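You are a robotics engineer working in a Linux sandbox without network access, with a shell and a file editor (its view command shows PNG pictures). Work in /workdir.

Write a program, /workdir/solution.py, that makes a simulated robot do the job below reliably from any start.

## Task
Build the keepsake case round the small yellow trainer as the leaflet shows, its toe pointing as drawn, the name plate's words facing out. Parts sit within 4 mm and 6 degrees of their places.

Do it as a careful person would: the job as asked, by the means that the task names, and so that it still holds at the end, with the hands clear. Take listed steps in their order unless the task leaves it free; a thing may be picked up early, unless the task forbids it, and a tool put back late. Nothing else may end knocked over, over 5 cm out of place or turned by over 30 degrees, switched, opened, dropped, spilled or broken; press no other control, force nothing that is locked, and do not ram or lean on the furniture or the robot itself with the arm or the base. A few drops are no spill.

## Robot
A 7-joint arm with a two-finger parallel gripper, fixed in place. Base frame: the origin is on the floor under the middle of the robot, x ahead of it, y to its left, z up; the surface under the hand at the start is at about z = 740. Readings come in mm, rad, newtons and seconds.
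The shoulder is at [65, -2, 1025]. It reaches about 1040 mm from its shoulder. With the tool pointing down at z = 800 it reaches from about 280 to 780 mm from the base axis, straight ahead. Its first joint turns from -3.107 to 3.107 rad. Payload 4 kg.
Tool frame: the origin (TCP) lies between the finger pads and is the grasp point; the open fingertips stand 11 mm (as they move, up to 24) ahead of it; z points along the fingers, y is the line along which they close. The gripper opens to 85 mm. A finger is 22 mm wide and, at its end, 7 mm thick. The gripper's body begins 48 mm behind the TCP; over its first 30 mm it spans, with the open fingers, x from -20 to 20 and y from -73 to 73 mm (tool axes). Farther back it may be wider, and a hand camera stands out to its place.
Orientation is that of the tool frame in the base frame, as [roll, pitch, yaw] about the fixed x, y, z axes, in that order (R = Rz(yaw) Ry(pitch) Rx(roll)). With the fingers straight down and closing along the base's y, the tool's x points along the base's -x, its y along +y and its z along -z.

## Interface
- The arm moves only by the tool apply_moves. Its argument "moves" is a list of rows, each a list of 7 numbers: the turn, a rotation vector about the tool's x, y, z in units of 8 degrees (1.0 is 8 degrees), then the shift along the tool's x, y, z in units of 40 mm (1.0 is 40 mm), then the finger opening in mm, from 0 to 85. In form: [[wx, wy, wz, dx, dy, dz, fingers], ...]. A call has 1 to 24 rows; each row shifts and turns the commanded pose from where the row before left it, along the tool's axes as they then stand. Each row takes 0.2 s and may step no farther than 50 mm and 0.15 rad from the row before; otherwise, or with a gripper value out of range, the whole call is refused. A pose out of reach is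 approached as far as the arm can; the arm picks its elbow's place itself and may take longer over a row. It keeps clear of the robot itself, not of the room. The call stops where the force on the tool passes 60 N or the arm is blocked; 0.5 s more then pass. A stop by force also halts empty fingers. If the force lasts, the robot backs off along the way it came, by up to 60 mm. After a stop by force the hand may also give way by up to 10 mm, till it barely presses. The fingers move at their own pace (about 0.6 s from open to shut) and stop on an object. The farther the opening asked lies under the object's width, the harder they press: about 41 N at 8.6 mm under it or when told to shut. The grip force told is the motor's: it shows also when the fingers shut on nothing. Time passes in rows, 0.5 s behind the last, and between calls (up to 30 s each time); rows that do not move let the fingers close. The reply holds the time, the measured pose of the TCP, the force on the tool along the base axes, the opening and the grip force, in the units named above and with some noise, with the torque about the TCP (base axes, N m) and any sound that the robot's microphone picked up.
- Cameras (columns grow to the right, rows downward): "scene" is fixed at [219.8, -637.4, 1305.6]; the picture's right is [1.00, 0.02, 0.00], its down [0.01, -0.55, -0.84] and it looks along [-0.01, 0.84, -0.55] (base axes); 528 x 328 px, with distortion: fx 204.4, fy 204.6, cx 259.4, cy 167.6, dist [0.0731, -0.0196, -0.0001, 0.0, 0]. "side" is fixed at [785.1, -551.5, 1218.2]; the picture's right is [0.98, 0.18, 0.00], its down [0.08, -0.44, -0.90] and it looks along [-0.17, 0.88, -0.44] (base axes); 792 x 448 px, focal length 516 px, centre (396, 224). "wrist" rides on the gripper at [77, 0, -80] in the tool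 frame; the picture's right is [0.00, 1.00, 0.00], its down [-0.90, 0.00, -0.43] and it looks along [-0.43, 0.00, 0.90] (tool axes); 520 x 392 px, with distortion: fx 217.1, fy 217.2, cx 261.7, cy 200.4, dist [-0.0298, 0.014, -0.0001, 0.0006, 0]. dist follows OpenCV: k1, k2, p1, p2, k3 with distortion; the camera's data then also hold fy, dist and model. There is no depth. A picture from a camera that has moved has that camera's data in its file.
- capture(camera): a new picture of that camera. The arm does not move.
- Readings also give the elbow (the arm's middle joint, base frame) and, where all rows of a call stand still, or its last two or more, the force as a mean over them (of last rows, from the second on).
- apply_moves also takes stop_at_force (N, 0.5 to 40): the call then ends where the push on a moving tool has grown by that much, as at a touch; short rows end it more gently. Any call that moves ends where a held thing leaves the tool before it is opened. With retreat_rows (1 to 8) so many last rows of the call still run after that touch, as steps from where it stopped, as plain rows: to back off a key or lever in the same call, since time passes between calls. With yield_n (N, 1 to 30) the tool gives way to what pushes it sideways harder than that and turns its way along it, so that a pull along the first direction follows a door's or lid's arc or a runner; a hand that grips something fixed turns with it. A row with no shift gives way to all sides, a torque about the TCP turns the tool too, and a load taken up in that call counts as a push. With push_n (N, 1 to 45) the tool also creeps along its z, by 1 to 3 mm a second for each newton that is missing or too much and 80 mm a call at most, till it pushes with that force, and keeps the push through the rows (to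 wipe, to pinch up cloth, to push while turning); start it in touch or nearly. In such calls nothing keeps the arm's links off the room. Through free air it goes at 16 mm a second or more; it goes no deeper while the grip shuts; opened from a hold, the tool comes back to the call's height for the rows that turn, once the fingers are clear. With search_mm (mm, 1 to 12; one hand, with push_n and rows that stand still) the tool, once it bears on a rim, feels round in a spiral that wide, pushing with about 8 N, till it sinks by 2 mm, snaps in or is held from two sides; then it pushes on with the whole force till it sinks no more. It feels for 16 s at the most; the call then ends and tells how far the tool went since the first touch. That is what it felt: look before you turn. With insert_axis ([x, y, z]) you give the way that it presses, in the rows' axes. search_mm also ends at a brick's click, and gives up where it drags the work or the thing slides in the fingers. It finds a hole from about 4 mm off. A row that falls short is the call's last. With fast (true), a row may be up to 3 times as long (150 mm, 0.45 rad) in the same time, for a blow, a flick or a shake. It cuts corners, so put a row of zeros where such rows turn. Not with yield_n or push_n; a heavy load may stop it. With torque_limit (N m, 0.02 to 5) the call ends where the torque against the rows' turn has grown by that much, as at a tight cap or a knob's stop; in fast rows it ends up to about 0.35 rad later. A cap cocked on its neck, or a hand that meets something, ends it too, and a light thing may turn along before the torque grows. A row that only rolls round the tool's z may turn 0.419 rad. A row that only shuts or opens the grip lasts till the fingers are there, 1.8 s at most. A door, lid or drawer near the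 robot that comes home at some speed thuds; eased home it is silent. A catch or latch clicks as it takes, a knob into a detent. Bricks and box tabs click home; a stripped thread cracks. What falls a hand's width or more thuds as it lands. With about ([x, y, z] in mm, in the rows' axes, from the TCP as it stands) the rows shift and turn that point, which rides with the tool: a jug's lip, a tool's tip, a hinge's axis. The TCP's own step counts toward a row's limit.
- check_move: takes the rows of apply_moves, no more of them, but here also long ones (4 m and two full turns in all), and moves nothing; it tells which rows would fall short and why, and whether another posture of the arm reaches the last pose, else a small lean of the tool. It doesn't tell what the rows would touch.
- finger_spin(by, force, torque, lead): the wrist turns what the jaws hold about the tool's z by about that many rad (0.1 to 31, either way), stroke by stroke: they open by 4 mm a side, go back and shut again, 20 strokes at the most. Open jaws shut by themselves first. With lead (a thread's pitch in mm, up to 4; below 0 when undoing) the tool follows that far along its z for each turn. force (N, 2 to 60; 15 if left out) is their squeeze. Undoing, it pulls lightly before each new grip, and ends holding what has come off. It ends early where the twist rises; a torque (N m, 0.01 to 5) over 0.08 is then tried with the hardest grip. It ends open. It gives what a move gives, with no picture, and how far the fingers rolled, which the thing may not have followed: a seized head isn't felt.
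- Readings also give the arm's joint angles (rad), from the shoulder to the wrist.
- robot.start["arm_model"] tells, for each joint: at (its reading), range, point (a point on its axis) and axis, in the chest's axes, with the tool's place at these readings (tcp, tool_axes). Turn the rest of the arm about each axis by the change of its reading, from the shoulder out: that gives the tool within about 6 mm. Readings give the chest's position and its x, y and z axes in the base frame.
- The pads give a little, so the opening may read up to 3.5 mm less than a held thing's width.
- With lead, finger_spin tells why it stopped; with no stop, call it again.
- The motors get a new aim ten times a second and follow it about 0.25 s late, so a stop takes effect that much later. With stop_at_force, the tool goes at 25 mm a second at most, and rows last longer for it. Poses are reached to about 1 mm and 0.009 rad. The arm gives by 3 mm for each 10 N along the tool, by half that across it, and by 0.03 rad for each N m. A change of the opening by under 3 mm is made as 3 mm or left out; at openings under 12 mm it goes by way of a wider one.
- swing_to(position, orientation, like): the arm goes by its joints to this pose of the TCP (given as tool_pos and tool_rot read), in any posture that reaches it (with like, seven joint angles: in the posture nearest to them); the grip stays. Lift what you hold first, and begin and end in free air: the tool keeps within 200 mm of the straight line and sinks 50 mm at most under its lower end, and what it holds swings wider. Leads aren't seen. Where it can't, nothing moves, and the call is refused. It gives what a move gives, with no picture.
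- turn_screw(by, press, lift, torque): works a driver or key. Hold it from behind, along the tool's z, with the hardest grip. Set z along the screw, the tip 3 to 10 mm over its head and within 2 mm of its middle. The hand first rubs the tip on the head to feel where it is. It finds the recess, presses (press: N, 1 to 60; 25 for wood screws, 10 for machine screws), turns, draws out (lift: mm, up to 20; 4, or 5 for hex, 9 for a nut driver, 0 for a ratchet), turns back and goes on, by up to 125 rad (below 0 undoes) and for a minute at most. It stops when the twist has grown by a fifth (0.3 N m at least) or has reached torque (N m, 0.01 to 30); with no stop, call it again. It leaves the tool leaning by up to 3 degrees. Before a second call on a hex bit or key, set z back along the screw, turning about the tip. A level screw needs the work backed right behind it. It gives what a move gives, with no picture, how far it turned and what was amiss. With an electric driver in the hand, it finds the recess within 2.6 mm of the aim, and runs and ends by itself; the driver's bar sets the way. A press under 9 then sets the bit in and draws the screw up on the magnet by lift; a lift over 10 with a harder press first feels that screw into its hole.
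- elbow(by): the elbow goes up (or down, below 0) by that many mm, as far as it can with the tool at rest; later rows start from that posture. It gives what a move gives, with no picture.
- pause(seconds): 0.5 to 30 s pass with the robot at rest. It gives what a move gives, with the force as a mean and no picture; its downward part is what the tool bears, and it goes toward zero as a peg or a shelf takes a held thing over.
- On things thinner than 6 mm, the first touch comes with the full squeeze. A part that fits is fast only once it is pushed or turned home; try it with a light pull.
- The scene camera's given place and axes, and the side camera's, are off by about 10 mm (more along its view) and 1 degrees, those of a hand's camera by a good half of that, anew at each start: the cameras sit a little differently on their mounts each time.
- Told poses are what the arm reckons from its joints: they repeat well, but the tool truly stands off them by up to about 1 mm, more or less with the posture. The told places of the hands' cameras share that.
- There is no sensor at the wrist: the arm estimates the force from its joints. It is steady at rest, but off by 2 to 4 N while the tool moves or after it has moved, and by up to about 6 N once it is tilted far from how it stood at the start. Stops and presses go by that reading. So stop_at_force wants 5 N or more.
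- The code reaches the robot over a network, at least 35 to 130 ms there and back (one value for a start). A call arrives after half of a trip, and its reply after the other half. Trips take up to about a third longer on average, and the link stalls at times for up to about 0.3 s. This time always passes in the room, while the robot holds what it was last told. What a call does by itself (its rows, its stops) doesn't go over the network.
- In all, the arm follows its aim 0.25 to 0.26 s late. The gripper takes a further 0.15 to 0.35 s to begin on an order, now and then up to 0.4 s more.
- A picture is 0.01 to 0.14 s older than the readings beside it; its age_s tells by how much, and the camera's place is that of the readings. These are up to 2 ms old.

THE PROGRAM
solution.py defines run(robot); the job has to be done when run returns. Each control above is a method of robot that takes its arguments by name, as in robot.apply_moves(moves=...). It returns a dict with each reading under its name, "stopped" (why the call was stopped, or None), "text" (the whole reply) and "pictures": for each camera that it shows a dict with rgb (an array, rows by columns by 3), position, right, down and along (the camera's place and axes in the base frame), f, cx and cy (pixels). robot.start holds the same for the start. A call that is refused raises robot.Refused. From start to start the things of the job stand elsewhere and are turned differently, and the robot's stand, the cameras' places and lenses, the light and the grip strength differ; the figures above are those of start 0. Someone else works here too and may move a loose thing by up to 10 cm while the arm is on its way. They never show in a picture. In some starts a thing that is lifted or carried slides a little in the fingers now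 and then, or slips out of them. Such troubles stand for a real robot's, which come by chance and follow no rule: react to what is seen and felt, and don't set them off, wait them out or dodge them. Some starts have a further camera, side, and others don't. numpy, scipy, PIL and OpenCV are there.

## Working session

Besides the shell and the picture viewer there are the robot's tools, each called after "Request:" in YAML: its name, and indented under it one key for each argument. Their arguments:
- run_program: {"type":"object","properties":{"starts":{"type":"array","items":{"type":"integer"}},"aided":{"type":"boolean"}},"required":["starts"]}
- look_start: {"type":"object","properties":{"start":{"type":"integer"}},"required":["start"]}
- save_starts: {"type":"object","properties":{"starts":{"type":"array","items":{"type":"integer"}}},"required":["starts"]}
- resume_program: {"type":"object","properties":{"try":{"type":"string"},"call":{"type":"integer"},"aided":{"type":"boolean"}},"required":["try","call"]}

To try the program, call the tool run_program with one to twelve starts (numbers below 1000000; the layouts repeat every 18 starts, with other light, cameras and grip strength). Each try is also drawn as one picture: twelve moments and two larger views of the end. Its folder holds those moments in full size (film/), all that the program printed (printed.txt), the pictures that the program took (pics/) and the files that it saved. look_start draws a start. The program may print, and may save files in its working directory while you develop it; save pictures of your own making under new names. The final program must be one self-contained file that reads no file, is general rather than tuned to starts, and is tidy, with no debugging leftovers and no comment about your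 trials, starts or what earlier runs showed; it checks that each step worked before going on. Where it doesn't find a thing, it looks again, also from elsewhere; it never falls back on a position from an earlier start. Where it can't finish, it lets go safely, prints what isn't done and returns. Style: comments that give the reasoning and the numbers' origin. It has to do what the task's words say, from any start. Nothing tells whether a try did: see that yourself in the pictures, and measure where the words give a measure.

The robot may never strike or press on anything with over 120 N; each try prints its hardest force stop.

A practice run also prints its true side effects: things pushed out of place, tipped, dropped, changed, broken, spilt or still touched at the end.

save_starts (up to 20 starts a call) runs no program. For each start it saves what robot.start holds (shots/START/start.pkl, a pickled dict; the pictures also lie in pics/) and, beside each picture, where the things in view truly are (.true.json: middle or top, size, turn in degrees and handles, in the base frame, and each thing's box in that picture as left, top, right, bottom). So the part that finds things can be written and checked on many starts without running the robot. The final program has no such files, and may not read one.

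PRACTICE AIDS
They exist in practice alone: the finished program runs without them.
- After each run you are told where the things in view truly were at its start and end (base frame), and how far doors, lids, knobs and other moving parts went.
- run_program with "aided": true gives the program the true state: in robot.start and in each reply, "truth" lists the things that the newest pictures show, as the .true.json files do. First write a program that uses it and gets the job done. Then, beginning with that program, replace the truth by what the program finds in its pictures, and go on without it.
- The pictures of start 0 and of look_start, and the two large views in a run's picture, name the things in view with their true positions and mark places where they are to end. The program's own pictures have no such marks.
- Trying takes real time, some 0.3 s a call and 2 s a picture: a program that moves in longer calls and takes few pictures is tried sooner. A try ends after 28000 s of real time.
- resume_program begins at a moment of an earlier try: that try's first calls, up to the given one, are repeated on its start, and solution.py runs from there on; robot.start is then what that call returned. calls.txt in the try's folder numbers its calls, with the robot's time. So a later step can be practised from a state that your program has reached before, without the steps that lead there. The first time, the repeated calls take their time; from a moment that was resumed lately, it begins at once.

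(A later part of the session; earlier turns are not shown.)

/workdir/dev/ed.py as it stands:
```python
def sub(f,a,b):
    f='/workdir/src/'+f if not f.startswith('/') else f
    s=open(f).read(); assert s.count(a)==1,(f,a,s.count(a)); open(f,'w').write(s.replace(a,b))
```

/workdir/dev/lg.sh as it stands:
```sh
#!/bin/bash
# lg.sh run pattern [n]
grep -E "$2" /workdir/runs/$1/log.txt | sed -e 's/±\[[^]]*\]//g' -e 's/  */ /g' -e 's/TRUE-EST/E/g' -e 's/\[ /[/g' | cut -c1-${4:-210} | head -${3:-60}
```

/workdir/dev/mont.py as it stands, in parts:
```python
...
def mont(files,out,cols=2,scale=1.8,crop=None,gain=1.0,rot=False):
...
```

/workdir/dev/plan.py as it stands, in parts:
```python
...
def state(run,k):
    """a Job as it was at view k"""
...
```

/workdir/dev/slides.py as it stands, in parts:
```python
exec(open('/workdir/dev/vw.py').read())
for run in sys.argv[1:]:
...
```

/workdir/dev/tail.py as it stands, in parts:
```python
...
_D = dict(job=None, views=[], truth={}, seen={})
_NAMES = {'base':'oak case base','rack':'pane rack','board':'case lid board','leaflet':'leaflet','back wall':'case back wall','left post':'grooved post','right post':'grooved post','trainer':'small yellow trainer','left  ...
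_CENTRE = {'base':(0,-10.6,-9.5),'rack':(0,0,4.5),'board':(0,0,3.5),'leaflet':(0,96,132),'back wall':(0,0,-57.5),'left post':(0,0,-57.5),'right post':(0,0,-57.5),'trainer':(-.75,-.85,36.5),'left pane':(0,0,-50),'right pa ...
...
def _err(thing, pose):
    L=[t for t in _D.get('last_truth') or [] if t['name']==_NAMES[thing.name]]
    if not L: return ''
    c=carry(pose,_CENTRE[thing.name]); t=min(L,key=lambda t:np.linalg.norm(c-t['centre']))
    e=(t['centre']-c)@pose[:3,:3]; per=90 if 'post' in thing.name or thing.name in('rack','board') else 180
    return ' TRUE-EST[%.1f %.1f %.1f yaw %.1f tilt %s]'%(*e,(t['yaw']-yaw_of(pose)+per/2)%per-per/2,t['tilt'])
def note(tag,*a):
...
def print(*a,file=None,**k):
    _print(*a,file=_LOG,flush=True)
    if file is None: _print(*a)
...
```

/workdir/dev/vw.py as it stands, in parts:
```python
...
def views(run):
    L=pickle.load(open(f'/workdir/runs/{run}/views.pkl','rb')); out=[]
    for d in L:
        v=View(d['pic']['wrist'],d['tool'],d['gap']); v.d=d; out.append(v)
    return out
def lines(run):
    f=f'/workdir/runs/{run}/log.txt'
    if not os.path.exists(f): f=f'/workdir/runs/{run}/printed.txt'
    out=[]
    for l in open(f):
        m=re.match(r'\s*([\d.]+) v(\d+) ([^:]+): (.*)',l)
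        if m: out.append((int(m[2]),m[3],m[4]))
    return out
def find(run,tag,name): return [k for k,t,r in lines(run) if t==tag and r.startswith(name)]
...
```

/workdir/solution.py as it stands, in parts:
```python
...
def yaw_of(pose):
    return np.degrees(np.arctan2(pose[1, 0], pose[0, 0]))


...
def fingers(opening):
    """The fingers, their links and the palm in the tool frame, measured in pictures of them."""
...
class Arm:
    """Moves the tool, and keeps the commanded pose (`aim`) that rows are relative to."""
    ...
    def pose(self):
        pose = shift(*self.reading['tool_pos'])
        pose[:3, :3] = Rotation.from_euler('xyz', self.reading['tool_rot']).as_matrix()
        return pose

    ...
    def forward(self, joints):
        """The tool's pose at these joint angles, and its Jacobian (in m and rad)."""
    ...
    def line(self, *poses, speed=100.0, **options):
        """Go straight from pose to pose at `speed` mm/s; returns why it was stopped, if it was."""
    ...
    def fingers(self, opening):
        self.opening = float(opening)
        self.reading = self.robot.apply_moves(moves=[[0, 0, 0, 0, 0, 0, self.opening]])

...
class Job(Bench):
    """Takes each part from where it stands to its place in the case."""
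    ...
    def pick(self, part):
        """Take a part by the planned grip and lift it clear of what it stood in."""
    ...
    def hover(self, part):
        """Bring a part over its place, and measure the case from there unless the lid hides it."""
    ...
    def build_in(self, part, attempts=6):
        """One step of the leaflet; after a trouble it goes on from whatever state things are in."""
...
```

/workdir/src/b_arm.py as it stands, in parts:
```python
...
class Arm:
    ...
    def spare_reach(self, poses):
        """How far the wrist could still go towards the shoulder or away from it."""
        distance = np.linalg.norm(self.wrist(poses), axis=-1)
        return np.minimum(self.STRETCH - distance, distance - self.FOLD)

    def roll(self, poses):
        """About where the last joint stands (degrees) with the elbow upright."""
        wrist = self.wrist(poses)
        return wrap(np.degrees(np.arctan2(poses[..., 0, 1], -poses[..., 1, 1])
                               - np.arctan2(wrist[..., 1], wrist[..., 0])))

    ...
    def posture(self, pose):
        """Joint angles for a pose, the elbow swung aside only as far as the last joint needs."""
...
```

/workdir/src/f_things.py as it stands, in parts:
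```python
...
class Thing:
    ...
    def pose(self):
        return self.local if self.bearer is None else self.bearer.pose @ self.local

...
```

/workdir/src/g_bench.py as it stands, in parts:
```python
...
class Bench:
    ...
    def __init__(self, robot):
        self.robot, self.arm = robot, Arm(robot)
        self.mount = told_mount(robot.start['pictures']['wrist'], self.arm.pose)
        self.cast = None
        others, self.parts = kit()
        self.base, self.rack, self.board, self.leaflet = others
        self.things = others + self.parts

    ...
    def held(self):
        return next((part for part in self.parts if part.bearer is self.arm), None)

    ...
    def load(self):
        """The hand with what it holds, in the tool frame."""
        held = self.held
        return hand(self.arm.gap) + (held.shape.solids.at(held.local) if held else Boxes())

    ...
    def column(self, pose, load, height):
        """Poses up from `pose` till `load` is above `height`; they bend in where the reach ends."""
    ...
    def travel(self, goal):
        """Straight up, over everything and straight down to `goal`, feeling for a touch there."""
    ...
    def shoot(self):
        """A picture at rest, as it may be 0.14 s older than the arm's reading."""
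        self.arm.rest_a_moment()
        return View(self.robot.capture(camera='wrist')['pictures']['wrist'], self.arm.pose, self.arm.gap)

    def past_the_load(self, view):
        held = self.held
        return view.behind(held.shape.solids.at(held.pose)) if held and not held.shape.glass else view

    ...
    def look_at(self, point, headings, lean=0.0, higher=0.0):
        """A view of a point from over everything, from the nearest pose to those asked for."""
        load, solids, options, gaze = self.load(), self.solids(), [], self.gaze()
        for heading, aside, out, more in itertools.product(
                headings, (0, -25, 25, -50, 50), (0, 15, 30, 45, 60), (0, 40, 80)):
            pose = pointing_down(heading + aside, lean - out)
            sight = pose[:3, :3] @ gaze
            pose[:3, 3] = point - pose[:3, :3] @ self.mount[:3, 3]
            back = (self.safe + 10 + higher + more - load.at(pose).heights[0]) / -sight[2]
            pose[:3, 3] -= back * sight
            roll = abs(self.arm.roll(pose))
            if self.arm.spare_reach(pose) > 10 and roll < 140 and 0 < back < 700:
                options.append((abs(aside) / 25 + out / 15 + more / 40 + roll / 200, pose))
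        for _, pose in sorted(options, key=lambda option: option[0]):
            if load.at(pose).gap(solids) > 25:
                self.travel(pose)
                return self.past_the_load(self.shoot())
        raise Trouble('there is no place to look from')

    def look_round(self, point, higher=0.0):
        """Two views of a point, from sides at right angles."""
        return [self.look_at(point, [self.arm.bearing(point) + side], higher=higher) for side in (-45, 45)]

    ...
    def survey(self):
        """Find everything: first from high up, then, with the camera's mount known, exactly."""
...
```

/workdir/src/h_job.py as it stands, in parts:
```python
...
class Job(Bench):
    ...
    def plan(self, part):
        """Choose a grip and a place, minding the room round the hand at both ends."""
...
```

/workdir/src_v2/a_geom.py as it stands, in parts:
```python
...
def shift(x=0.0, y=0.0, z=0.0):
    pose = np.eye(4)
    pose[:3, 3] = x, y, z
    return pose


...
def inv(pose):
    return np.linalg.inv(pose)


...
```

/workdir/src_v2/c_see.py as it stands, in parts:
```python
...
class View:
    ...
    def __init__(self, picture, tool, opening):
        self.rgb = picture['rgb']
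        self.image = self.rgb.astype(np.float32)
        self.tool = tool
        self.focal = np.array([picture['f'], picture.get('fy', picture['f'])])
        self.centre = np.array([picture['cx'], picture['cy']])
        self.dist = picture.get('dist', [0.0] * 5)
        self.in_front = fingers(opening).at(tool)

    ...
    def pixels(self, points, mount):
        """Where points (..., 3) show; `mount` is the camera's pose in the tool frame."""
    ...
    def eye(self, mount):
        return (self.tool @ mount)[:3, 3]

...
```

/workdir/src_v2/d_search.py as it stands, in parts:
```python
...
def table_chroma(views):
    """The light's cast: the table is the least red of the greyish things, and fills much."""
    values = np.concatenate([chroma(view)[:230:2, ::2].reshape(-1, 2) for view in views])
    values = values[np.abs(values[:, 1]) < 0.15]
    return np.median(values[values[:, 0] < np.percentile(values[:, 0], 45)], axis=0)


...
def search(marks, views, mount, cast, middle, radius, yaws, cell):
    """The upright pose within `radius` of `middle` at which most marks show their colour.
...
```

View /workdir/runs/016_start43/film.png

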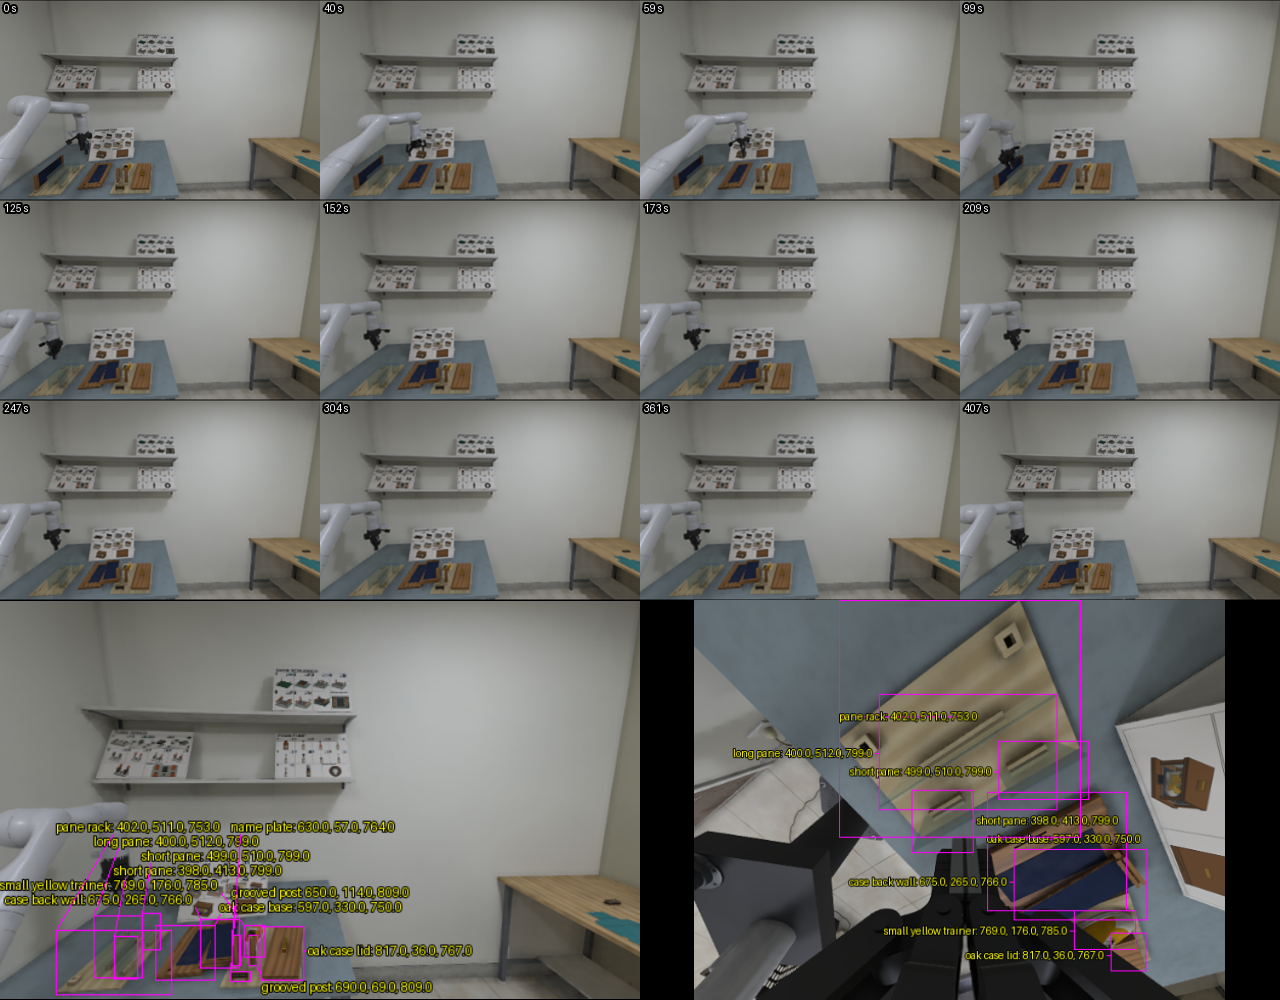

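```bash
cd /workdir && grep -n "" runs/016_start40/calls.txt | awk -F: '$1>=0' | grep -E " (40[2-9]|41[0-9]|42[0-9])\.[0-9]" | cut -c1-260 | head -24; bash dev/lg.sh 016_start40 "felt: right pane" 8 100; cat > /tmp/t8.py <<'EOF'
exec(open('/workdir/dev/plan.py').read())
j,V=state('016_start40',36); p=j.held; j.plan(p); a=j.arm
g=shift(z=p.entry+j.HOVER)@j.base.pose@p.place@inv(p.local)
for q in j.column(g,j.load(),j.safe+10): print(q[:3,3],a.spare_reach(q).round(1),a.roll(q).round(),a.posture(q))
print(len(V),[round(v.d['clock']) for v in V[35:]])
EOF
python3 /tmp/t8.py
```

```text
188:188 402.3 s pause
189:189 402.4 s capture
190:190 404.0 s apply_moves
191:191 407.1 s apply_moves
192:192 411.1 s swing_to
193:193 412.7 s apply_moves
194:194 413.5 s apply_moves
195:195 414.4 s swing_to
196:196 416.0 s apply_moves
197:197 417.0 s apply_moves
198:198 421.1 s swing_to
199:199 426.4 s apply_moves
200:200 429.1 s apply_moves
 466.0 v36 felt: right pane [0 0] 31.3 [1.7 2. 0.5]
 471.5 v36 felt: right pane [0 -6] 31.0 [-0.6 0.8 1.2]
 477.1 v36 felt: right pane [0 0] 18.4 [-0.2 -0.7 0.1]
 482.1 v36 felt: right pane [1.3 0. ] 18.3 [0.4 1.9 -0.2]
 487.1 v36 felt: right pane [0.65 1.13] 18.4 [1.4 0.2 0.8]
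 492.0 v36 felt: right pane [-0.65 1.13] 18.1 [-0.5 0.5 -0.5]
 497.0 v36 felt: right pane [-1.3 0. ] 18.1 [0.2 -0.2 -1.6]
 501.8 v36 felt: right pane [-0.65 -1.13] 18.4 [2. 2.1 0.2]
[574.72 467.97 966.84] 22.1 -78.0 [ 0.88  0.99  0.    0.57  0.34  1.51 -1.37]
[574.72 467.97 988.84] 14.5 -78.0 [ 0.88  1.    0.    0.49  0.34  1.58 -1.35]
37 [396, 402]
```

```bash
cd /workdir && cat > /tmp/e4.py <<'EOF'
exec(open('/workdir/dev/ed.py').read())
sub('c_see.py','''        self.tool = tool
''','''        self.tool, self.opening = tool, opening
''')
sub('g_bench.py','''        self.cast = None
''','''        self.cast, self.overviews = None, []
''')
sub('g_bench.py','''                self.travel(pose)
                return self.past_the_load(self.shoot())
''','''                self.travel(pose)
                view = self.shoot()
                if not self.held:
                    self.overviews.append(view)
                return self.past_the_load(view)
''')
EOF
python3 /tmp/e4.py; cat > dev/drop.py <<'EOF'

# ---- practice only: emulate a slip by opening the fingers on the way
_rng=None; _armed={}
_swing=Arm.swing
def _swing2(self,pose,joints,halvings=3):
    job=_D['job']; held=job.held
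    if held is None or not _armed.get(held.name): return _swing(self,pose,joints,halvings)
    f=_armed[held.name].pop(0); f=f*f*(3-2*f); q0=np.array(self.reading['joint angles'])
    n=int(np.linalg.norm((pose-self.aim)[:3,3])/25)+int(np.abs(joints-q0).max()/.14)+2
    c0=self.aim[:3,3]-self.forward(q0)[0][:3,3]; c1=pose[:3,3]-self.forward(joints)[0][:3,3]
    P=[shift(*(c0*(1-t)+c1*t))@self.forward(q0+(joints-q0)*t)[0] for t in np.linspace(0,1,n+1)[1:]]
    k=max(0,min(int(f*n)-2,n-2))
    if k: self.line(*P[:k],speed=200)
    self.opening=held.grip.width+14; self.line(*P[k:k+4],speed=150)
    print('DROP',held.name,round(f,2)); self.reading=dict(self.reading,stopped='the held thing left the tool')
    self.aim=self.pose
    return self.reading['stopped']
Arm.swing=_swing2
EOF
cat > dev/exp_drop.py <<'EOF'

def _run(robot):
    job=Job(robot); job.survey()
    rng=np.random.default_rng(int(abs(robot.start['tool_pos'][0]*1000+job.base.pose[0,3])))
    names=['left pane','right pane','long pane','name plate'] if rng.random()<KIND else ['back wall','left post','right post','trainer','lid']
    for part in job.parts:
        if part.name not in names:
            if names[0]=='back wall' or part.name=='lid': continue
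            job.build_in(part); continue
        try:
            _armed[part.name]=[rng.uniform(.12,1)]
            job.pick(part); refs=[v for v in job.overviews[-3:]]
            job.hover(part); print('no drop?')
        except Trouble as t:
            if 'slipped' not in str(t): print(t); continue
            drop=job.arm.pose; part.local=part.bearer=None
            for ref in refs[-2:] if part.holder else refs:
                job.arm.fingers(ref.opening); job.travel(ref.tool); job.shoot()
                note('retake',part,[i for i,d in enumerate(_D['views']) if d['pic']['wrist']['rgb'] is ref.rgb][0],drop[:3,3])
            job.arm.fingers(85)
            vs=job.look_round(np.r_[drop[:2,3],760],60)
            L=[t for t in _D['last_truth'] if t['name']==_NAMES[part.name] and np.linalg.norm(np.subtract(t['centre'][:2],drop[:2,3]))<300]
            print([(t['centre'],t['yaw'],t['tilt']) for t in L])
            note('near',part)
            job.look_at(job.base.pose[:3,3],yaw_of(job.base.pose)+np.array([-90,90]))
EOF
(cat src/[a-z]_*.py dev/tail.py dev/drop.py dev/exp_drop.py; echo "KIND=1.0") > solution.py; python3 -m py_compile solution.py
```

```text
(no output)
```

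Request:
run_program:
  starts: [1,5,9,12,18,22]
  aided: true

```text
start 1: the program ran to its end; ended at 564 s after 297 calls; force stops 0; side effects: none; picture: runs/017_start1/film.png
truly, at the start (base frame, mm): oak case base middle [448.0, 219.0, 750.0], turned 22.0 degrees; case back wall middle [228.0, 447.0, 809.0], turned 49.0 degrees; grooved post middle [543.0, -5.0, 809.0], turned -37.0 degrees; grooved post middle [591.0, -41.0, 809.0], turned -37.0 degrees; small yellow trainer middle [646.0, 81.0, 785.0], turned 53.0 degrees; short pane middle [286.0, 303.0, 799.0], turned 49.0 degrees; short pane middle [378.0, 408.0, 799.0], turned 49.0 degrees; long pane middle [279.0, 402.0, 799.0], turned 49.0 degrees; name plate middle [535.0, -65.0, 764.0], turned -37.0 degrees; oak case lid middle [805.0, -52.0, 767.0], turned 11.0 degrees; pane rack middle [281.0, 400.0, 753.0], turned -41.0 degrees; leaflet middle [665.0, 410.0, 873.0], turned -47.0 degrees; case lid board middle [672.0, -8.0, 752.0], turned -37.0 degrees
truly, at the end (base frame, mm): oak case base middle [448.0, 219.0, 750.0], turned 22.0 degrees; case back wall middle [425.0, 275.0, 804.0], turned 22.0 degrees; grooved post middle [358.0, 140.0, 804.0], turned 22.0 degrees; grooved post middle [567.0, 225.0, 804.0], turned 112.0 degrees; small yellow trainer middle [444.0, 228.0, 797.0], turned 21.0 degrees; short pane middle [401.0, 167.0, 800.0], turned 79.0 degrees; short pane middle [489.0, 391.0, 741.0], turned 40.0 degrees; long pane middle [423.0, 250.0, 810.0], turned 22.0 degrees; name plate middle [471.0, 117.0, 741.0], turned -141.0 degrees; oak case lid middle [805.0, -52.0, 767.0], turned 11.0 degrees; leaflet middle [665.0, 410.0, 873.0], turned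 -47.0 degrees; pane rack middle [281.0, 400.0, 753.0], turned -41.0 degrees; case lid board middle [672.0, -8.0, 752.0], turned -37.0 degrees
DROP left pane 0.66
slipped left pane [ 331.66  214.46 1001.63    0.18   -0.19   97.12] [287.25 301.59 848.83   0.     0.    48.73]
[([401.0, 168.0, 800.0], 79.0, 90), ([378.0, 408.0, 799.0], 49.0, 2)]
DROP right pane 0.49
slipped right pane [ 477.86  342.02 1002.6     0.03    0.02   83.54] [379.85 406.67 849.1    0.     0.    48.67]
[([401.0, 168.0, 800.0], 79.0, 90), ([489.0, 391.0, 741.0], 40.0, 90)]
DROP long pane 0.71
slipped long pane [ 441.33  228.01 1002.17    0.26   -0.18   26.7 ] [281.43 400.8  848.57   0.     0.    48.49]
[([423.0, 250.0, 810.0], 22.0, 13)]
DROP name plate 0.52
slipped name plate [507.4   84.42 932.31  -0.11   0.03   1.21] [535.25 -64.76 779.41   0.     0.   -36.79]
[([471.0, 117.0, 741.0], -141.0, 90)]
cpu 37

start 5: the program crashed; ended at 406 s after 198 calls; force stops 0; side effects: none; picture: runs/017_start5/film.png
truly, at the start (base frame, mm): oak case base middle [474.0, 343.0, 750.0], turned 147.0 degrees; case back wall middle [258.0, 625.0, 809.0], turned 50.0 degrees; grooved post middle [608.0, 188.0, 809.0], turned -42.0 degrees; grooved post middle [652.0, 148.0, 809.0], turned -42.0 degrees; small yellow trainer middle [718.0, 263.0, 785.0], turned 48.0 degrees; short pane middle [318.0, 482.0, 799.0], turned 50.0 degrees; short pane middle [408.0, 589.0, 799.0], turned 50.0 degrees; long pane middle [310.0, 581.0, 799.0], turned 50.0 degrees; name plate middle [594.0, 129.0, 764.0], turned -42.0 degrees; oak case lid middle [806.0, 49.0, 767.0], turned -100.0 degrees; case lid board middle [736.0, 173.0, 752.0], turned -42.0 degrees
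truly, at the end (base frame, mm): oak case base middle [474.0, 343.0, 750.0], turned 147.0 degrees; case back wall middle [442.0, 292.0, 804.0], turned 147.0 degrees; grooved post middle [591.0, 316.0, 804.0], turned 148.0 degrees; grooved post middle [401.0, 438.0, 804.0], turned -122.0 degrees; small yellow trainer middle [470.0, 335.0, 797.0], turned 147.0 degrees; short pane middle [569.0, 464.0, 741.0], turned 122.0 degrees; short pane middle [456.0, 565.0, 793.0], turned 22.0 degrees; long pane middle [310.0, 581.0, 799.0], turned 50.0 degrees; name plate middle [594.0, 129.0, 764.0], turned -42.0 degrees; oak case lid middle [806.0, 49.0, 767.0], turned -100.0 degrees; pane rack middle [311.0, 580.0, 753.0], turned -40.0 degrees; leaflet middle [707.0, 617.0, 873.0], turned -41.0 degrees
DROP left pane 0.41
slipped left pane [ 449.24  402.28 1002.2     0.35    0.04   53.11] [319.61 481.13 848.1    0.     0.    49.58]
[([569.0, 464.0, 741.0], 122.0, 90), ([408.0, 589.0, 799.0], 50.0, 2)]
DROP right pane 0.97
slipped right pane [ 373.2   395.77 1001.06    0.01   -0.06   57.41] [410.32 587.69 848.46   0.     0.    49.62]
cpu 37
Traceback (most recent call last):
  File "solution.py", line 1421, in _run
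    job.hover(part); print('no drop?')
    ~~~~~~~~~^^^^^^
  File "solution.py", line 1196, in hover
    self.travel(shift(z=part.entry + self.HOVER) @ self.base.pose @ part.place @ inv(part.local))
    ~~~~~~~~~~~^^^^^^^^^^^^^^^^^^^^^^^^^^^^^^^^^^^^^^^^^^^^^^^^^^^^^^^^^^^^^^^^^^^^^^^^^^^^^^^^^^
  File "solution.py", line 860, in travel
    self.checked(self.arm.swing(stop, posture))
    ~~~~~~~~~~~~^^^^^^^^^^^^^^^^^^^^^^^^^^^^^^^
  File "solution.py", line 869, in checked
    raise Trouble(f'the {held.name} slipped out of the fingers')
<run_path>.Trouble: the right pane slipped out of the fingers

During handling of the above exception, another exception occurred:

Traceback (most recent call last):
  File "solution.py", line 1388, in run
    try: _run(_Spy(robot))
         ~~~~^^^^^^^^^^^^^
  File "solution.py", line 1426, in _run
    job.arm.fingers(ref.opening); job.travel(ref.tool); job.shoot()
    ~~~~~~~~~~~~~~~^^^^^^^^^^^^^
  File "solution.py", line 288, in fingers
    self.reading = self.robot.apply_moves(moves=[[0, 0, 0, 0, 0, 0, self.opening]])
                   ~~~~~~~~~~~~~~~~~~~~~~^^^^^^^^^^^^^^^^^^^^^^^^^^^^^^^^^^^^^^^^^^
  File "solution.py", line 1365, in call
    r=f(**k)
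Refused: 85.3 is not a number from 0 to 85

start 9: the program crashed; ended at 384 s after 183 calls; force stops 0; side effects: none; picture: runs/017_start9/film.png
truly, at the start (base frame, mm): oak case base middle [434.0, 272.0, 750.0], turned -132.0 degrees; case back wall middle [231.0, 480.0, 809.0], turned 42.0 degrees; grooved post middle [539.0, 14.0, 809.0], turned -38.0 degrees; grooved post middle [586.0, -22.0, 809.0], turned -38.0 degrees; small yellow trainer middle [643.0, 98.0, 785.0], turned 52.0 degrees; short pane middle [271.0, 331.0, 799.0], turned 42.0 degrees; short pane middle [375.0, 424.0, 799.0], turned 42.0 degrees; long pane middle [276.0, 430.0, 799.0], turned 42.0 degrees; name plate middle [530.0, -46.0, 764.0], turned -38.0 degrees; oak case lid middle [777.0, -58.0, 767.0], turned -33.0 degrees; case lid board middle [668.0, 10.0, 752.0], turned -38.0 degrees; leaflet middle [701.0, 394.0, 873.0], turned -44.0 degrees
truly, at the end (base frame, mm): oak case base middle [434.0, 272.0, 750.0], turned -132.0 degrees; case back wall middle [479.0, 232.0, 804.0], turned -132.0 degrees; grooved post middle [480.0, 382.0, 804.0], turned -132.0 degrees; grooved post middle [329.0, 215.0, 804.0], turned -42.0 degrees; small yellow trainer middle [627.0, 73.0, 785.0], turned 53.0 degrees; short pane middle [271.0, 331.0, 799.0], turned 42.0 degrees; short pane middle [375.0, 424.0, 799.0], turned 42.0 degrees; long pane middle [276.0, 430.0, 799.0], turned 42.0 degrees; name plate middle [530.0, -46.0, 764.0], turned -38.0 degrees; oak case lid middle [777.0, -58.0, 767.0], turned -33.0 degrees; case lid board middle [668.0, 10.0, 752.0], turned -38.0 degrees; leaflet middle [701.0, 394.0, 873.0], turned -44.0 degrees
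Trouble with the trainer: the trainer is no longer where it was seen.
Trouble with the trainer: the trainer is no longer where it was seen.
Trouble with the trainer: the trainer is no longer where it was seen.
Trouble with the trainer: the trainer is no longer where it was seen.
Trouble with the trainer: the trainer is no longer where it was seen.
Trouble with the trainer: the trainer is no longer where it was seen.
cpu 37
Traceback (most recent call last):
  File "solution.py", line 1388, in run
    try: _run(_Spy(robot))
         ~~~~^^^^^^^^^^^^^
  File "solution.py", line 1417, in _run
    job.build_in(part); continue
    ~~~~~~~~~~~~^^^^^^
  File "solution.py", line 1311, in build_in
    raise Trouble(f'the {part.name} could not be put in')
<run_path>.Trouble: the trainer could not be put in

start 12: the program ran to its end; ended at 653 s after 299 calls; force stops 0; side effects: none; picture: runs/017_start12/film.png
truly, at the start (base frame, mm): oak case base middle [500.0, 302.0, 750.0], turned 48.0 degrees; case back wall middle [246.0, 567.0, 809.0], turned 45.0 degrees; grooved post middle [594.0, 128.0, 809.0], turned -50.0 degrees; grooved post middle [633.0, 82.0, 809.0], turned -50.0 degrees; small yellow trainer middle [714.0, 187.0, 785.0], turned 40.0 degrees; short pane middle [294.0, 420.0, 799.0], turned 45.0 degrees; short pane middle [393.0, 519.0, 799.0], turned 45.0 degrees; long pane middle [294.0, 519.0, 799.0], turned 45.0 degrees; name plate middle [573.0, 71.0, 764.0], turned -50.0 degrees; oak case lid middle [795.0, -21.0, 767.0], turned -46.0 degrees; pane rack middle [295.0, 518.0, 753.0], turned -45.0 degrees
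truly, at the end (base frame, mm): oak case base middle [500.0, 301.0, 750.0], turned 48.0 degrees; case back wall middle [455.0, 341.0, 804.0], turned 48.0 degrees; grooved post middle [454.0, 191.0, 804.0], turned 49.0 degrees; grooved post middle [605.0, 359.0, 804.0], turned 139.0 degrees; small yellow trainer middle [492.0, 309.0, 797.0], turned 49.0 degrees; short pane middle [535.0, 209.0, 758.0], turned -133.0 degrees; short pane middle [452.0, 440.0, 741.0], turned 48.0 degrees; long pane middle [474.0, 475.0, 744.0], turned 42.0 degrees; name plate middle [620.0, 195.0, 748.0], turned 48.0 degrees; oak case lid middle [796.0, -21.0, 767.0], turned -46.0 degrees; pane rack middle [295.0, 518.0, 753.0], turned -45.0 degrees; leaflet middle [693.0, 571.0, 873.0], turned -43.0 degrees; case lid board middle [719.0, 95.0, 752.0], turned -50.0 degrees
DROP left pane 0.96
slipped left pane [ 416.59  223.92 1001.69    0.1     0.15  -41.83] [295.06 418.26 849.2    0.     0.    44.88]
[([531.0, 213.0, 760.0], -134.0, 112), ([393.0, 519.0, 799.0], 45.0, 2)]
DROP right pane 0.43
slipped right pane [ 485.8   463.81 1002.62   -0.09   -0.      1.72] [394.61 517.21 849.12   0.     0.    45.09]
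[([531.0, 213.0, 760.0], -134.0, 112), ([452.0, 440.0, 741.0], 48.0, 90)]
DROP long pane 0.7
slipped long pane [ 493.76  335.89 1001.63    0.04   -0.18   47.33] [295.62 517.07 848.73   0.     0.    44.91]
[([474.0, 475.0, 744.0], 42.0, 90)]
DROP name plate 0.79
slipped name plate [555.22 237.12 931.1   -0.34   0.11  37.31] [572.82  70.98 779.     0.     0.   -49.89]
[([620.0, 195.0, 748.0], 48.0, 111)]
cpu 37

start 18: the program crashed; ended at 414 s after 211 calls; force stops 0; side effects: none; picture: runs/017_start18/film.png
truly, at the start (base frame, mm): oak case base middle [534.0, 333.0, 750.0], turned -147.0 degrees; case back wall middle [300.0, 584.0, 809.0], turned 48.0 degrees; grooved post middle [664.0, 127.0, 809.0], turned -46.0 degrees; grooved post middle [706.0, 84.0, 809.0], turned -46.0 degrees; small yellow trainer middle [780.0, 195.0, 785.0], turned 44.0 degrees; short pane middle [356.0, 440.0, 799.0], turned 48.0 degrees; short pane middle [449.0, 544.0, 799.0], turned 48.0 degrees; long pane middle [350.0, 539.0, 799.0], turned 48.0 degrees; name plate middle [647.0, 69.0, 764.0], turned -46.0 degrees; oak case lid middle [804.0, 0.0, 766.0], turned -135.0 degrees
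truly, at the end (base frame, mm): oak case base middle [523.0, 326.0, 750.0], turned -148.0 degrees; case back wall middle [555.0, 275.0, 804.0], turned -148.0 degrees; grooved post middle [598.0, 419.0, 804.0], turned -147.0 degrees; grooved post middle [407.0, 299.0, 804.0], turned -58.0 degrees; small yellow trainer middle [528.0, 318.0, 797.0], turned -149.0 degrees; short pane middle [492.0, 499.0, 747.0], turned -50.0 degrees; short pane middle [369.0, 416.0, 763.0], turned 7.0 degrees; long pane middle [350.0, 539.0, 799.0], turned 48.0 degrees; name plate middle [647.0, 69.0, 764.0], turned -46.0 degrees; oak case lid middle [804.0, -1.0, 766.0], turned -135.0 degrees; pane rack middle [352.0, 538.0, 753.0], turned -42.0 degrees; leaflet middle [822.0, 495.0, 873.0], turned -35.0 degrees
DROP left pane 0.83
slipped left pane [ 585.91  387.56 1004.2     0.32   -0.25  112.41] [357.99 439.31 848.6    0.     0.    47.99]
[([492.0, 499.0, 747.0], -50.0, 91), ([450.0, 543.0, 799.0], 47.0, 0)]
DROP right pane 0.76
slipped right pane [ 455.51  306.52 1009.84   -0.3    -0.08  109.49] [451.43 543.04 848.25   0.     0.    46.92]
cpu 35
Traceback (most recent call last):
  File "solution.py", line 1421, in _run
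    job.hover(part); print('no drop?')
    ~~~~~~~~~^^^^^^
  File "solution.py", line 1196, in hover
    self.travel(shift(z=part.entry + self.HOVER) @ self.base.pose @ part.place @ inv(part.local))
    ~~~~~~~~~~~^^^^^^^^^^^^^^^^^^^^^^^^^^^^^^^^^^^^^^^^^^^^^^^^^^^^^^^^^^^^^^^^^^^^^^^^^^^^^^^^^^
  File "solution.py", line 860, in travel
    self.checked(self.arm.swing(stop, posture))
    ~~~~~~~~~~~~^^^^^^^^^^^^^^^^^^^^^^^^^^^^^^^
  File "solution.py", line 869, in checked
    raise Trouble(f'the {held.name} slipped out of the fingers')
<run_path>.Trouble: the right pane slipped out of the fingers

During handling of the above exception, another exception occurred:

Traceback (most recent call last):
  File "solution.py", line 1388, in run
    try: _run(_Spy(robot))
         ~~~~^^^^^^^^^^^^^
  File "solution.py", line 1426, in _run
    job.arm.fingers(ref.opening); job.travel(ref.tool); job.shoot()
    ~~~~~~~~~~~~~~~^^^^^^^^^^^^^
  File "solution.py", line 288, in fingers
    self.reading = self.robot.apply_moves(moves=[[0, 0, 0, 0, 0, 0, self.opening]])
                   ~~~~~~~~~~~~~~~~~~~~~~^^^^^^^^^^^^^^^^^^^^^^^^^^^^^^^^^^^^^^^^^^
  File "solution.py", line 1365, in call
    r=f(**k)
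Refused: 85.1 is not a number from 0 to 85

start 22: the program crashed; ended at 461 s after 229 calls; force stops 0; side effects: kc end0 on the floor; picture: runs/017_start22/film.png
truly, at the start (base frame, mm): oak case base middle [568.0, 385.0, 750.0], turned 44.0 degrees; case back wall middle [358.0, 606.0, 809.0], turned 42.0 degrees; grooved post middle [643.0, 194.0, 809.0], turned -38.0 degrees; grooved post middle [690.0, 158.0, 809.0], turned -38.0 degrees; small yellow trainer middle [747.0, 278.0, 785.0], turned 52.0 degrees; short pane middle [399.0, 457.0, 799.0], turned 42.0 degrees; short pane middle [503.0, 551.0, 799.0], turned 42.0 degrees; long pane middle [404.0, 556.0, 799.0], turned 42.0 degrees; name plate middle [634.0, 134.0, 764.0], turned -38.0 degrees; oak case lid middle [822.0, 73.0, 765.0], turned -138.0 degrees; pane rack middle [405.0, 555.0, 753.0], turned -48.0 degrees
truly, at the end (base frame, mm): oak case base middle [537.0, 363.0, 750.0], turned 63.0 degrees; case back wall middle [483.0, 390.0, 804.0], turned 63.0 degrees; grooved post middle [521.0, 244.0, 804.0], turned 63.0 degrees; grooved post middle [624.0, 446.0, 804.0], turned 153.0 degrees; small yellow trainer middle [527.0, 368.0, 797.0], turned 63.0 degrees; short pane middle [111.0, -651.0, 1.0], turned -9.0 degrees; short pane middle [597.0, 573.0, 749.0], turned -44.0 degrees; long pane middle [404.0, 556.0, 799.0], turned 42.0 degrees; name plate middle [635.0, 135.0, 764.0], turned -38.0 degrees; oak case lid middle [822.0, 73.0, 765.0], turned -138.0 degrees; leaflet middle [758.0, 637.0, 873.0], turned -43.0 degrees; pane rack middle [405.0, 555.0, 753.0], turned -48.0 degrees; case lid board middle [772.0, 190.0, 752.0], turned -38.0 degrees
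slipped right post [690.14 158.75 941.55  -0.04  -0.05 -40.27] [690.56 158.44 867.85   0.     0.   -40.17]
Trouble with the right post: the right post slipped out of the fingers.
DROP left pane 0.99
slipped left pane [ 476.87  266.92 1002.46    0.2    -0.05  -27.22] [400.23 456.   848.66   0.     0.    42.09]
[([503.0, 551.0, 799.0], 42.0, 2)]
DROP right pane 0.71
slipped right pane [ 568.53  490.2  1000.13   -0.39    1.88  -11.48] [503.94 550.26 848.68   0.     0.    42.18]
cpu 37
Traceback (most recent call last):
  File "solution.py", line 1421, in _run
    job.hover(part); print('no drop?')
    ~~~~~~~~~^^^^^^
  File "solution.py", line 1196, in hover
    self.travel(shift(z=part.entry + self.HOVER) @ self.base.pose @ part.place @ inv(part.local))
    ~~~~~~~~~~~^^^^^^^^^^^^^^^^^^^^^^^^^^^^^^^^^^^^^^^^^^^^^^^^^^^^^^^^^^^^^^^^^^^^^^^^^^^^^^^^^^
  File "solution.py", line 860, in travel
    self.checked(self.arm.swing(stop, posture))
    ~~~~~~~~~~~~^^^^^^^^^^^^^^^^^^^^^^^^^^^^^^^
  File "solution.py", line 869, in checked
    raise Trouble(f'the {held.name} slipped out of the fingers')
<run_path>.Trouble: the right pane slipped out of the fingers

During handling of the above exception, another exception occurred:

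Traceback (most recent call last):
  File "solution.py", line 1388, in run
    try: _run(_Spy(robot))
         ~~~~^^^^^^^^^^^^^
  File "solution.py", line 1426, in _run
    job.arm.fingers(ref.opening); job.travel(ref.tool); job.shoot()
    ~~~~~~~~~~~~~~~^^^^^^^^^^^^^
  File "solution.py", line 288, in fingers
    self.reading = self.robot.apply_moves(moves=[[0, 0, 0, 0, 0, 0, self.opening]])
                   ~~~~~~~~~~~~~~~~~~~~~~^^^^^^^^^^^^^^^^^^^^^^^^^^^^^^^^^^^^^^^^^^
  File "solution.py", line 1365, in call
    r=f(**k)
Refused: 85.3 is not a number from 0 to 85
```

```bash
cd /workdir; bash dev/lg.sh 017_start9 "trainer" 100 250 | sed -n '3,12p'; cat > /tmp/t9.py <<'EOF'
exec(open('/workdir/dev/vw.py').read())
def change(old,new,mount):
    c=new.eye(mount); g=np.array([(c[0]+x,c[1]+y,755) for x in(-150,0,150) for y in(-150,0,150)])
    H,_=cv2.findHomography(old.pixels(g,mount),new.pixels(g,mount))
    a=cv2.warpPerspective(old.image,H,old.rgb.shape[1::-1],borderMode=cv2.BORDER_REPLICATE)
    return cv2.GaussianBlur(new.image-a,(0,0),1.2)
ims=[]
for run in ('017_start1','017_start12'):
    V=views(run); seen=set()
    for k,t,r in lines(run):
        if t=='retake':
            name=re.match(r'[a-z ]+',r)[0]
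            if name in seen: continue
            seen.add(name); o=int(re.search(r' (\d+) ',r)[1]); d=change(V[o],V[k],V[k].d['mount'])
            ims+=[V[k].rgb[:,:,::-1].copy(),np.clip(128+4*d,0,255).astype(np.uint8)[:,:,::-1].copy()]
mont(ims,'/tmp/m.png',4,0.9)
EOF
python3 /tmp/t9.py
```

```text
 61.9 v7 settled: trainer {sup 0.90/0.87 n438 d [-0. 0.1 0.2 0. 0. 0.1] E[-0.4 -1.4 -0.9 yaw -0.8 tilt 0]}
 259.0 v24 twins: trainer [0.83, 0.51]
 259.0 v24 located: trainer {sup 0.83/0.83 n211 d [-0.1 -0. 0.2 0. 0. -0. ] E[-0.2 -1.1 -1.2 yaw -0.3 tilt 0]}
 259.0 v24 plan: trainer 1.3 [-74.93 -0. 67.82 123.66 -123.66 -7.56]
 TRUTH NEW small yellow trainer [627.0, 73.0, 785.0] 53.0 0 was [643.0, 98.0, 785.0] 52.0
 270.2 v25 before the grip: trainer {sup 0.64/0.64 n311 d [-0. -0. 0. 0. 0. 0.] E[-29.8 -3.7 -1.2 yaw 0.7 tilt 0]} {sup 0.21/0.21 n100 d [-0.5 0.3 0.1 0. 0. -0.6] E[-29.2 -4.3 -1.3 yaw 1.3 tilt 0]}
Trouble with the trainer: the trainer is no longer where it was seen.
 281.6 v27 twins: trainer [0.56, 0.53]
 281.6 v27 located: trainer {sup 0.56/0.56 n211 d [-0.2 0.1 -0.2 0. 0. -0. ] E[-22.8 -0.4 -0.8 yaw 3.7 tilt 0]}
 281.6 v27 plan: trainer 1.3 [-74.93 -0. 67.82 123.66 -123.66 -7.56]
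```

View /tmp/m.png

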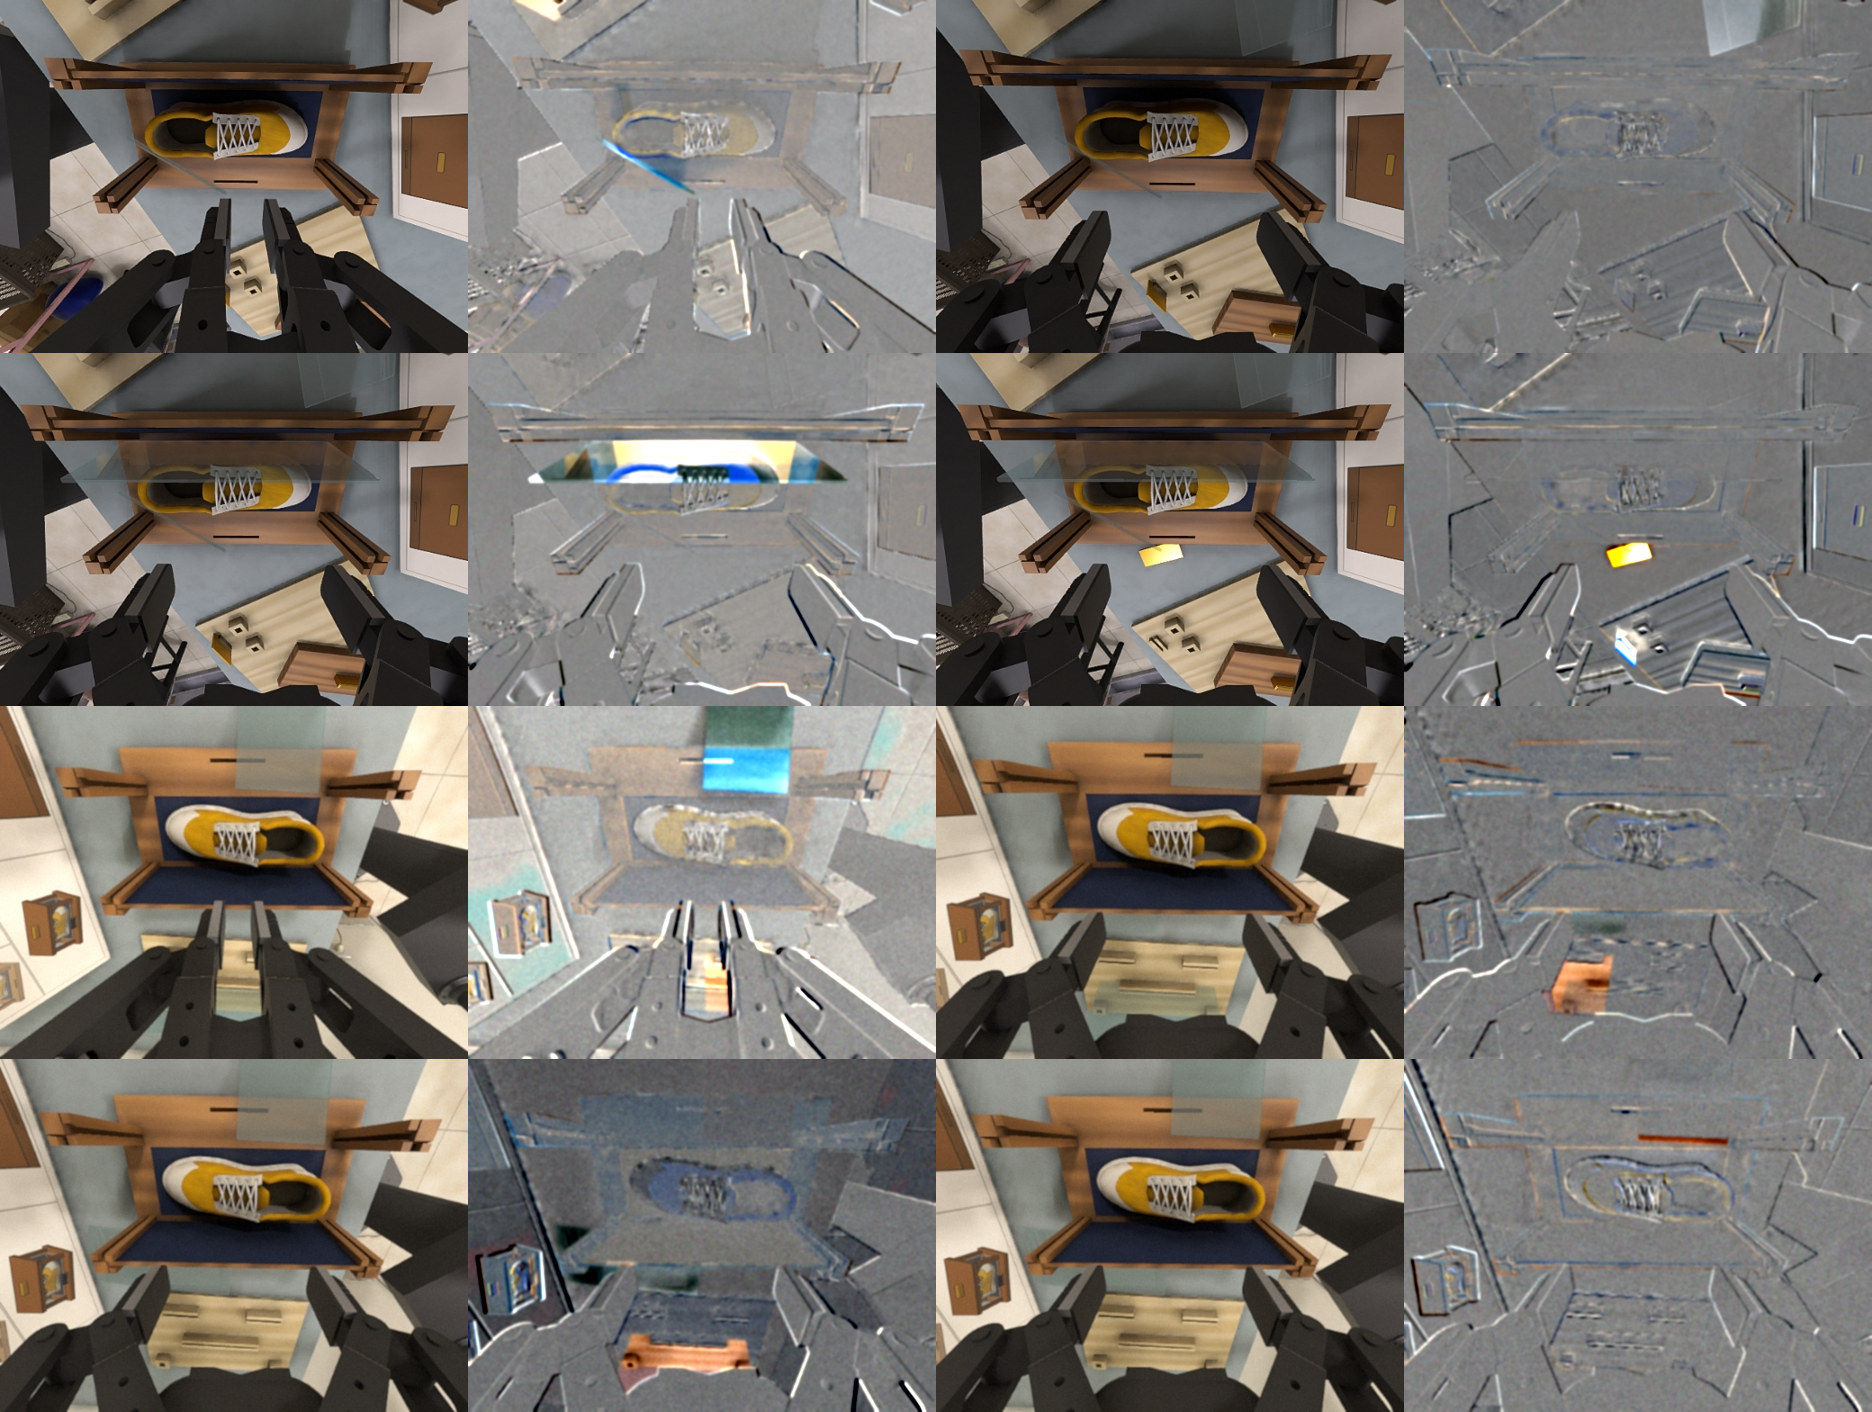

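```bash
cd /workdir && cat > /tmp/t10.py <<'EOF'
exec(open('/workdir/dev/vw.py').read())
ims=[]
for run,name,o in (('017_start1','right pane',0),('017_start5','left pane',0),('017_start18','left pane',0)):
    V=views(run); k=find(run,'near',name)[0]-o; v=V[k]; cast=table_chroma(V[:4])
    L=np.log(cv2.GaussianBlur(v.image,(0,0),1.5)+8); g=L[...,1]-(L[...,0]+L[...,2])/2-(cast[1]-cast[0])/2
    b=cv2.GaussianBlur(v.image,(0,0),0.8); m=np.sqrt((cv2.Sobel(b,-1,1,0)**2+cv2.Sobel(b,-1,0,1)**2).sum(2))/8
    ims+=[v.rgb[:,:,::-1].copy(),cv2.cvtColor(np.clip(100+g*1500,0,255).astype(np.uint8),cv2.COLOR_GRAY2BGR),cv2.cvtColor(np.clip(m*30,0,255).astype(np.uint8),cv2.COLOR_GRAY2BGR)]
mont(ims,'/tmp/m.png',3,1.1)
print(cv2.__version__,hasattr(cv2,'createLineSegmentDetector'))
EOF
python3 /tmp/t10.py
```

```text
4.12.0 True
```

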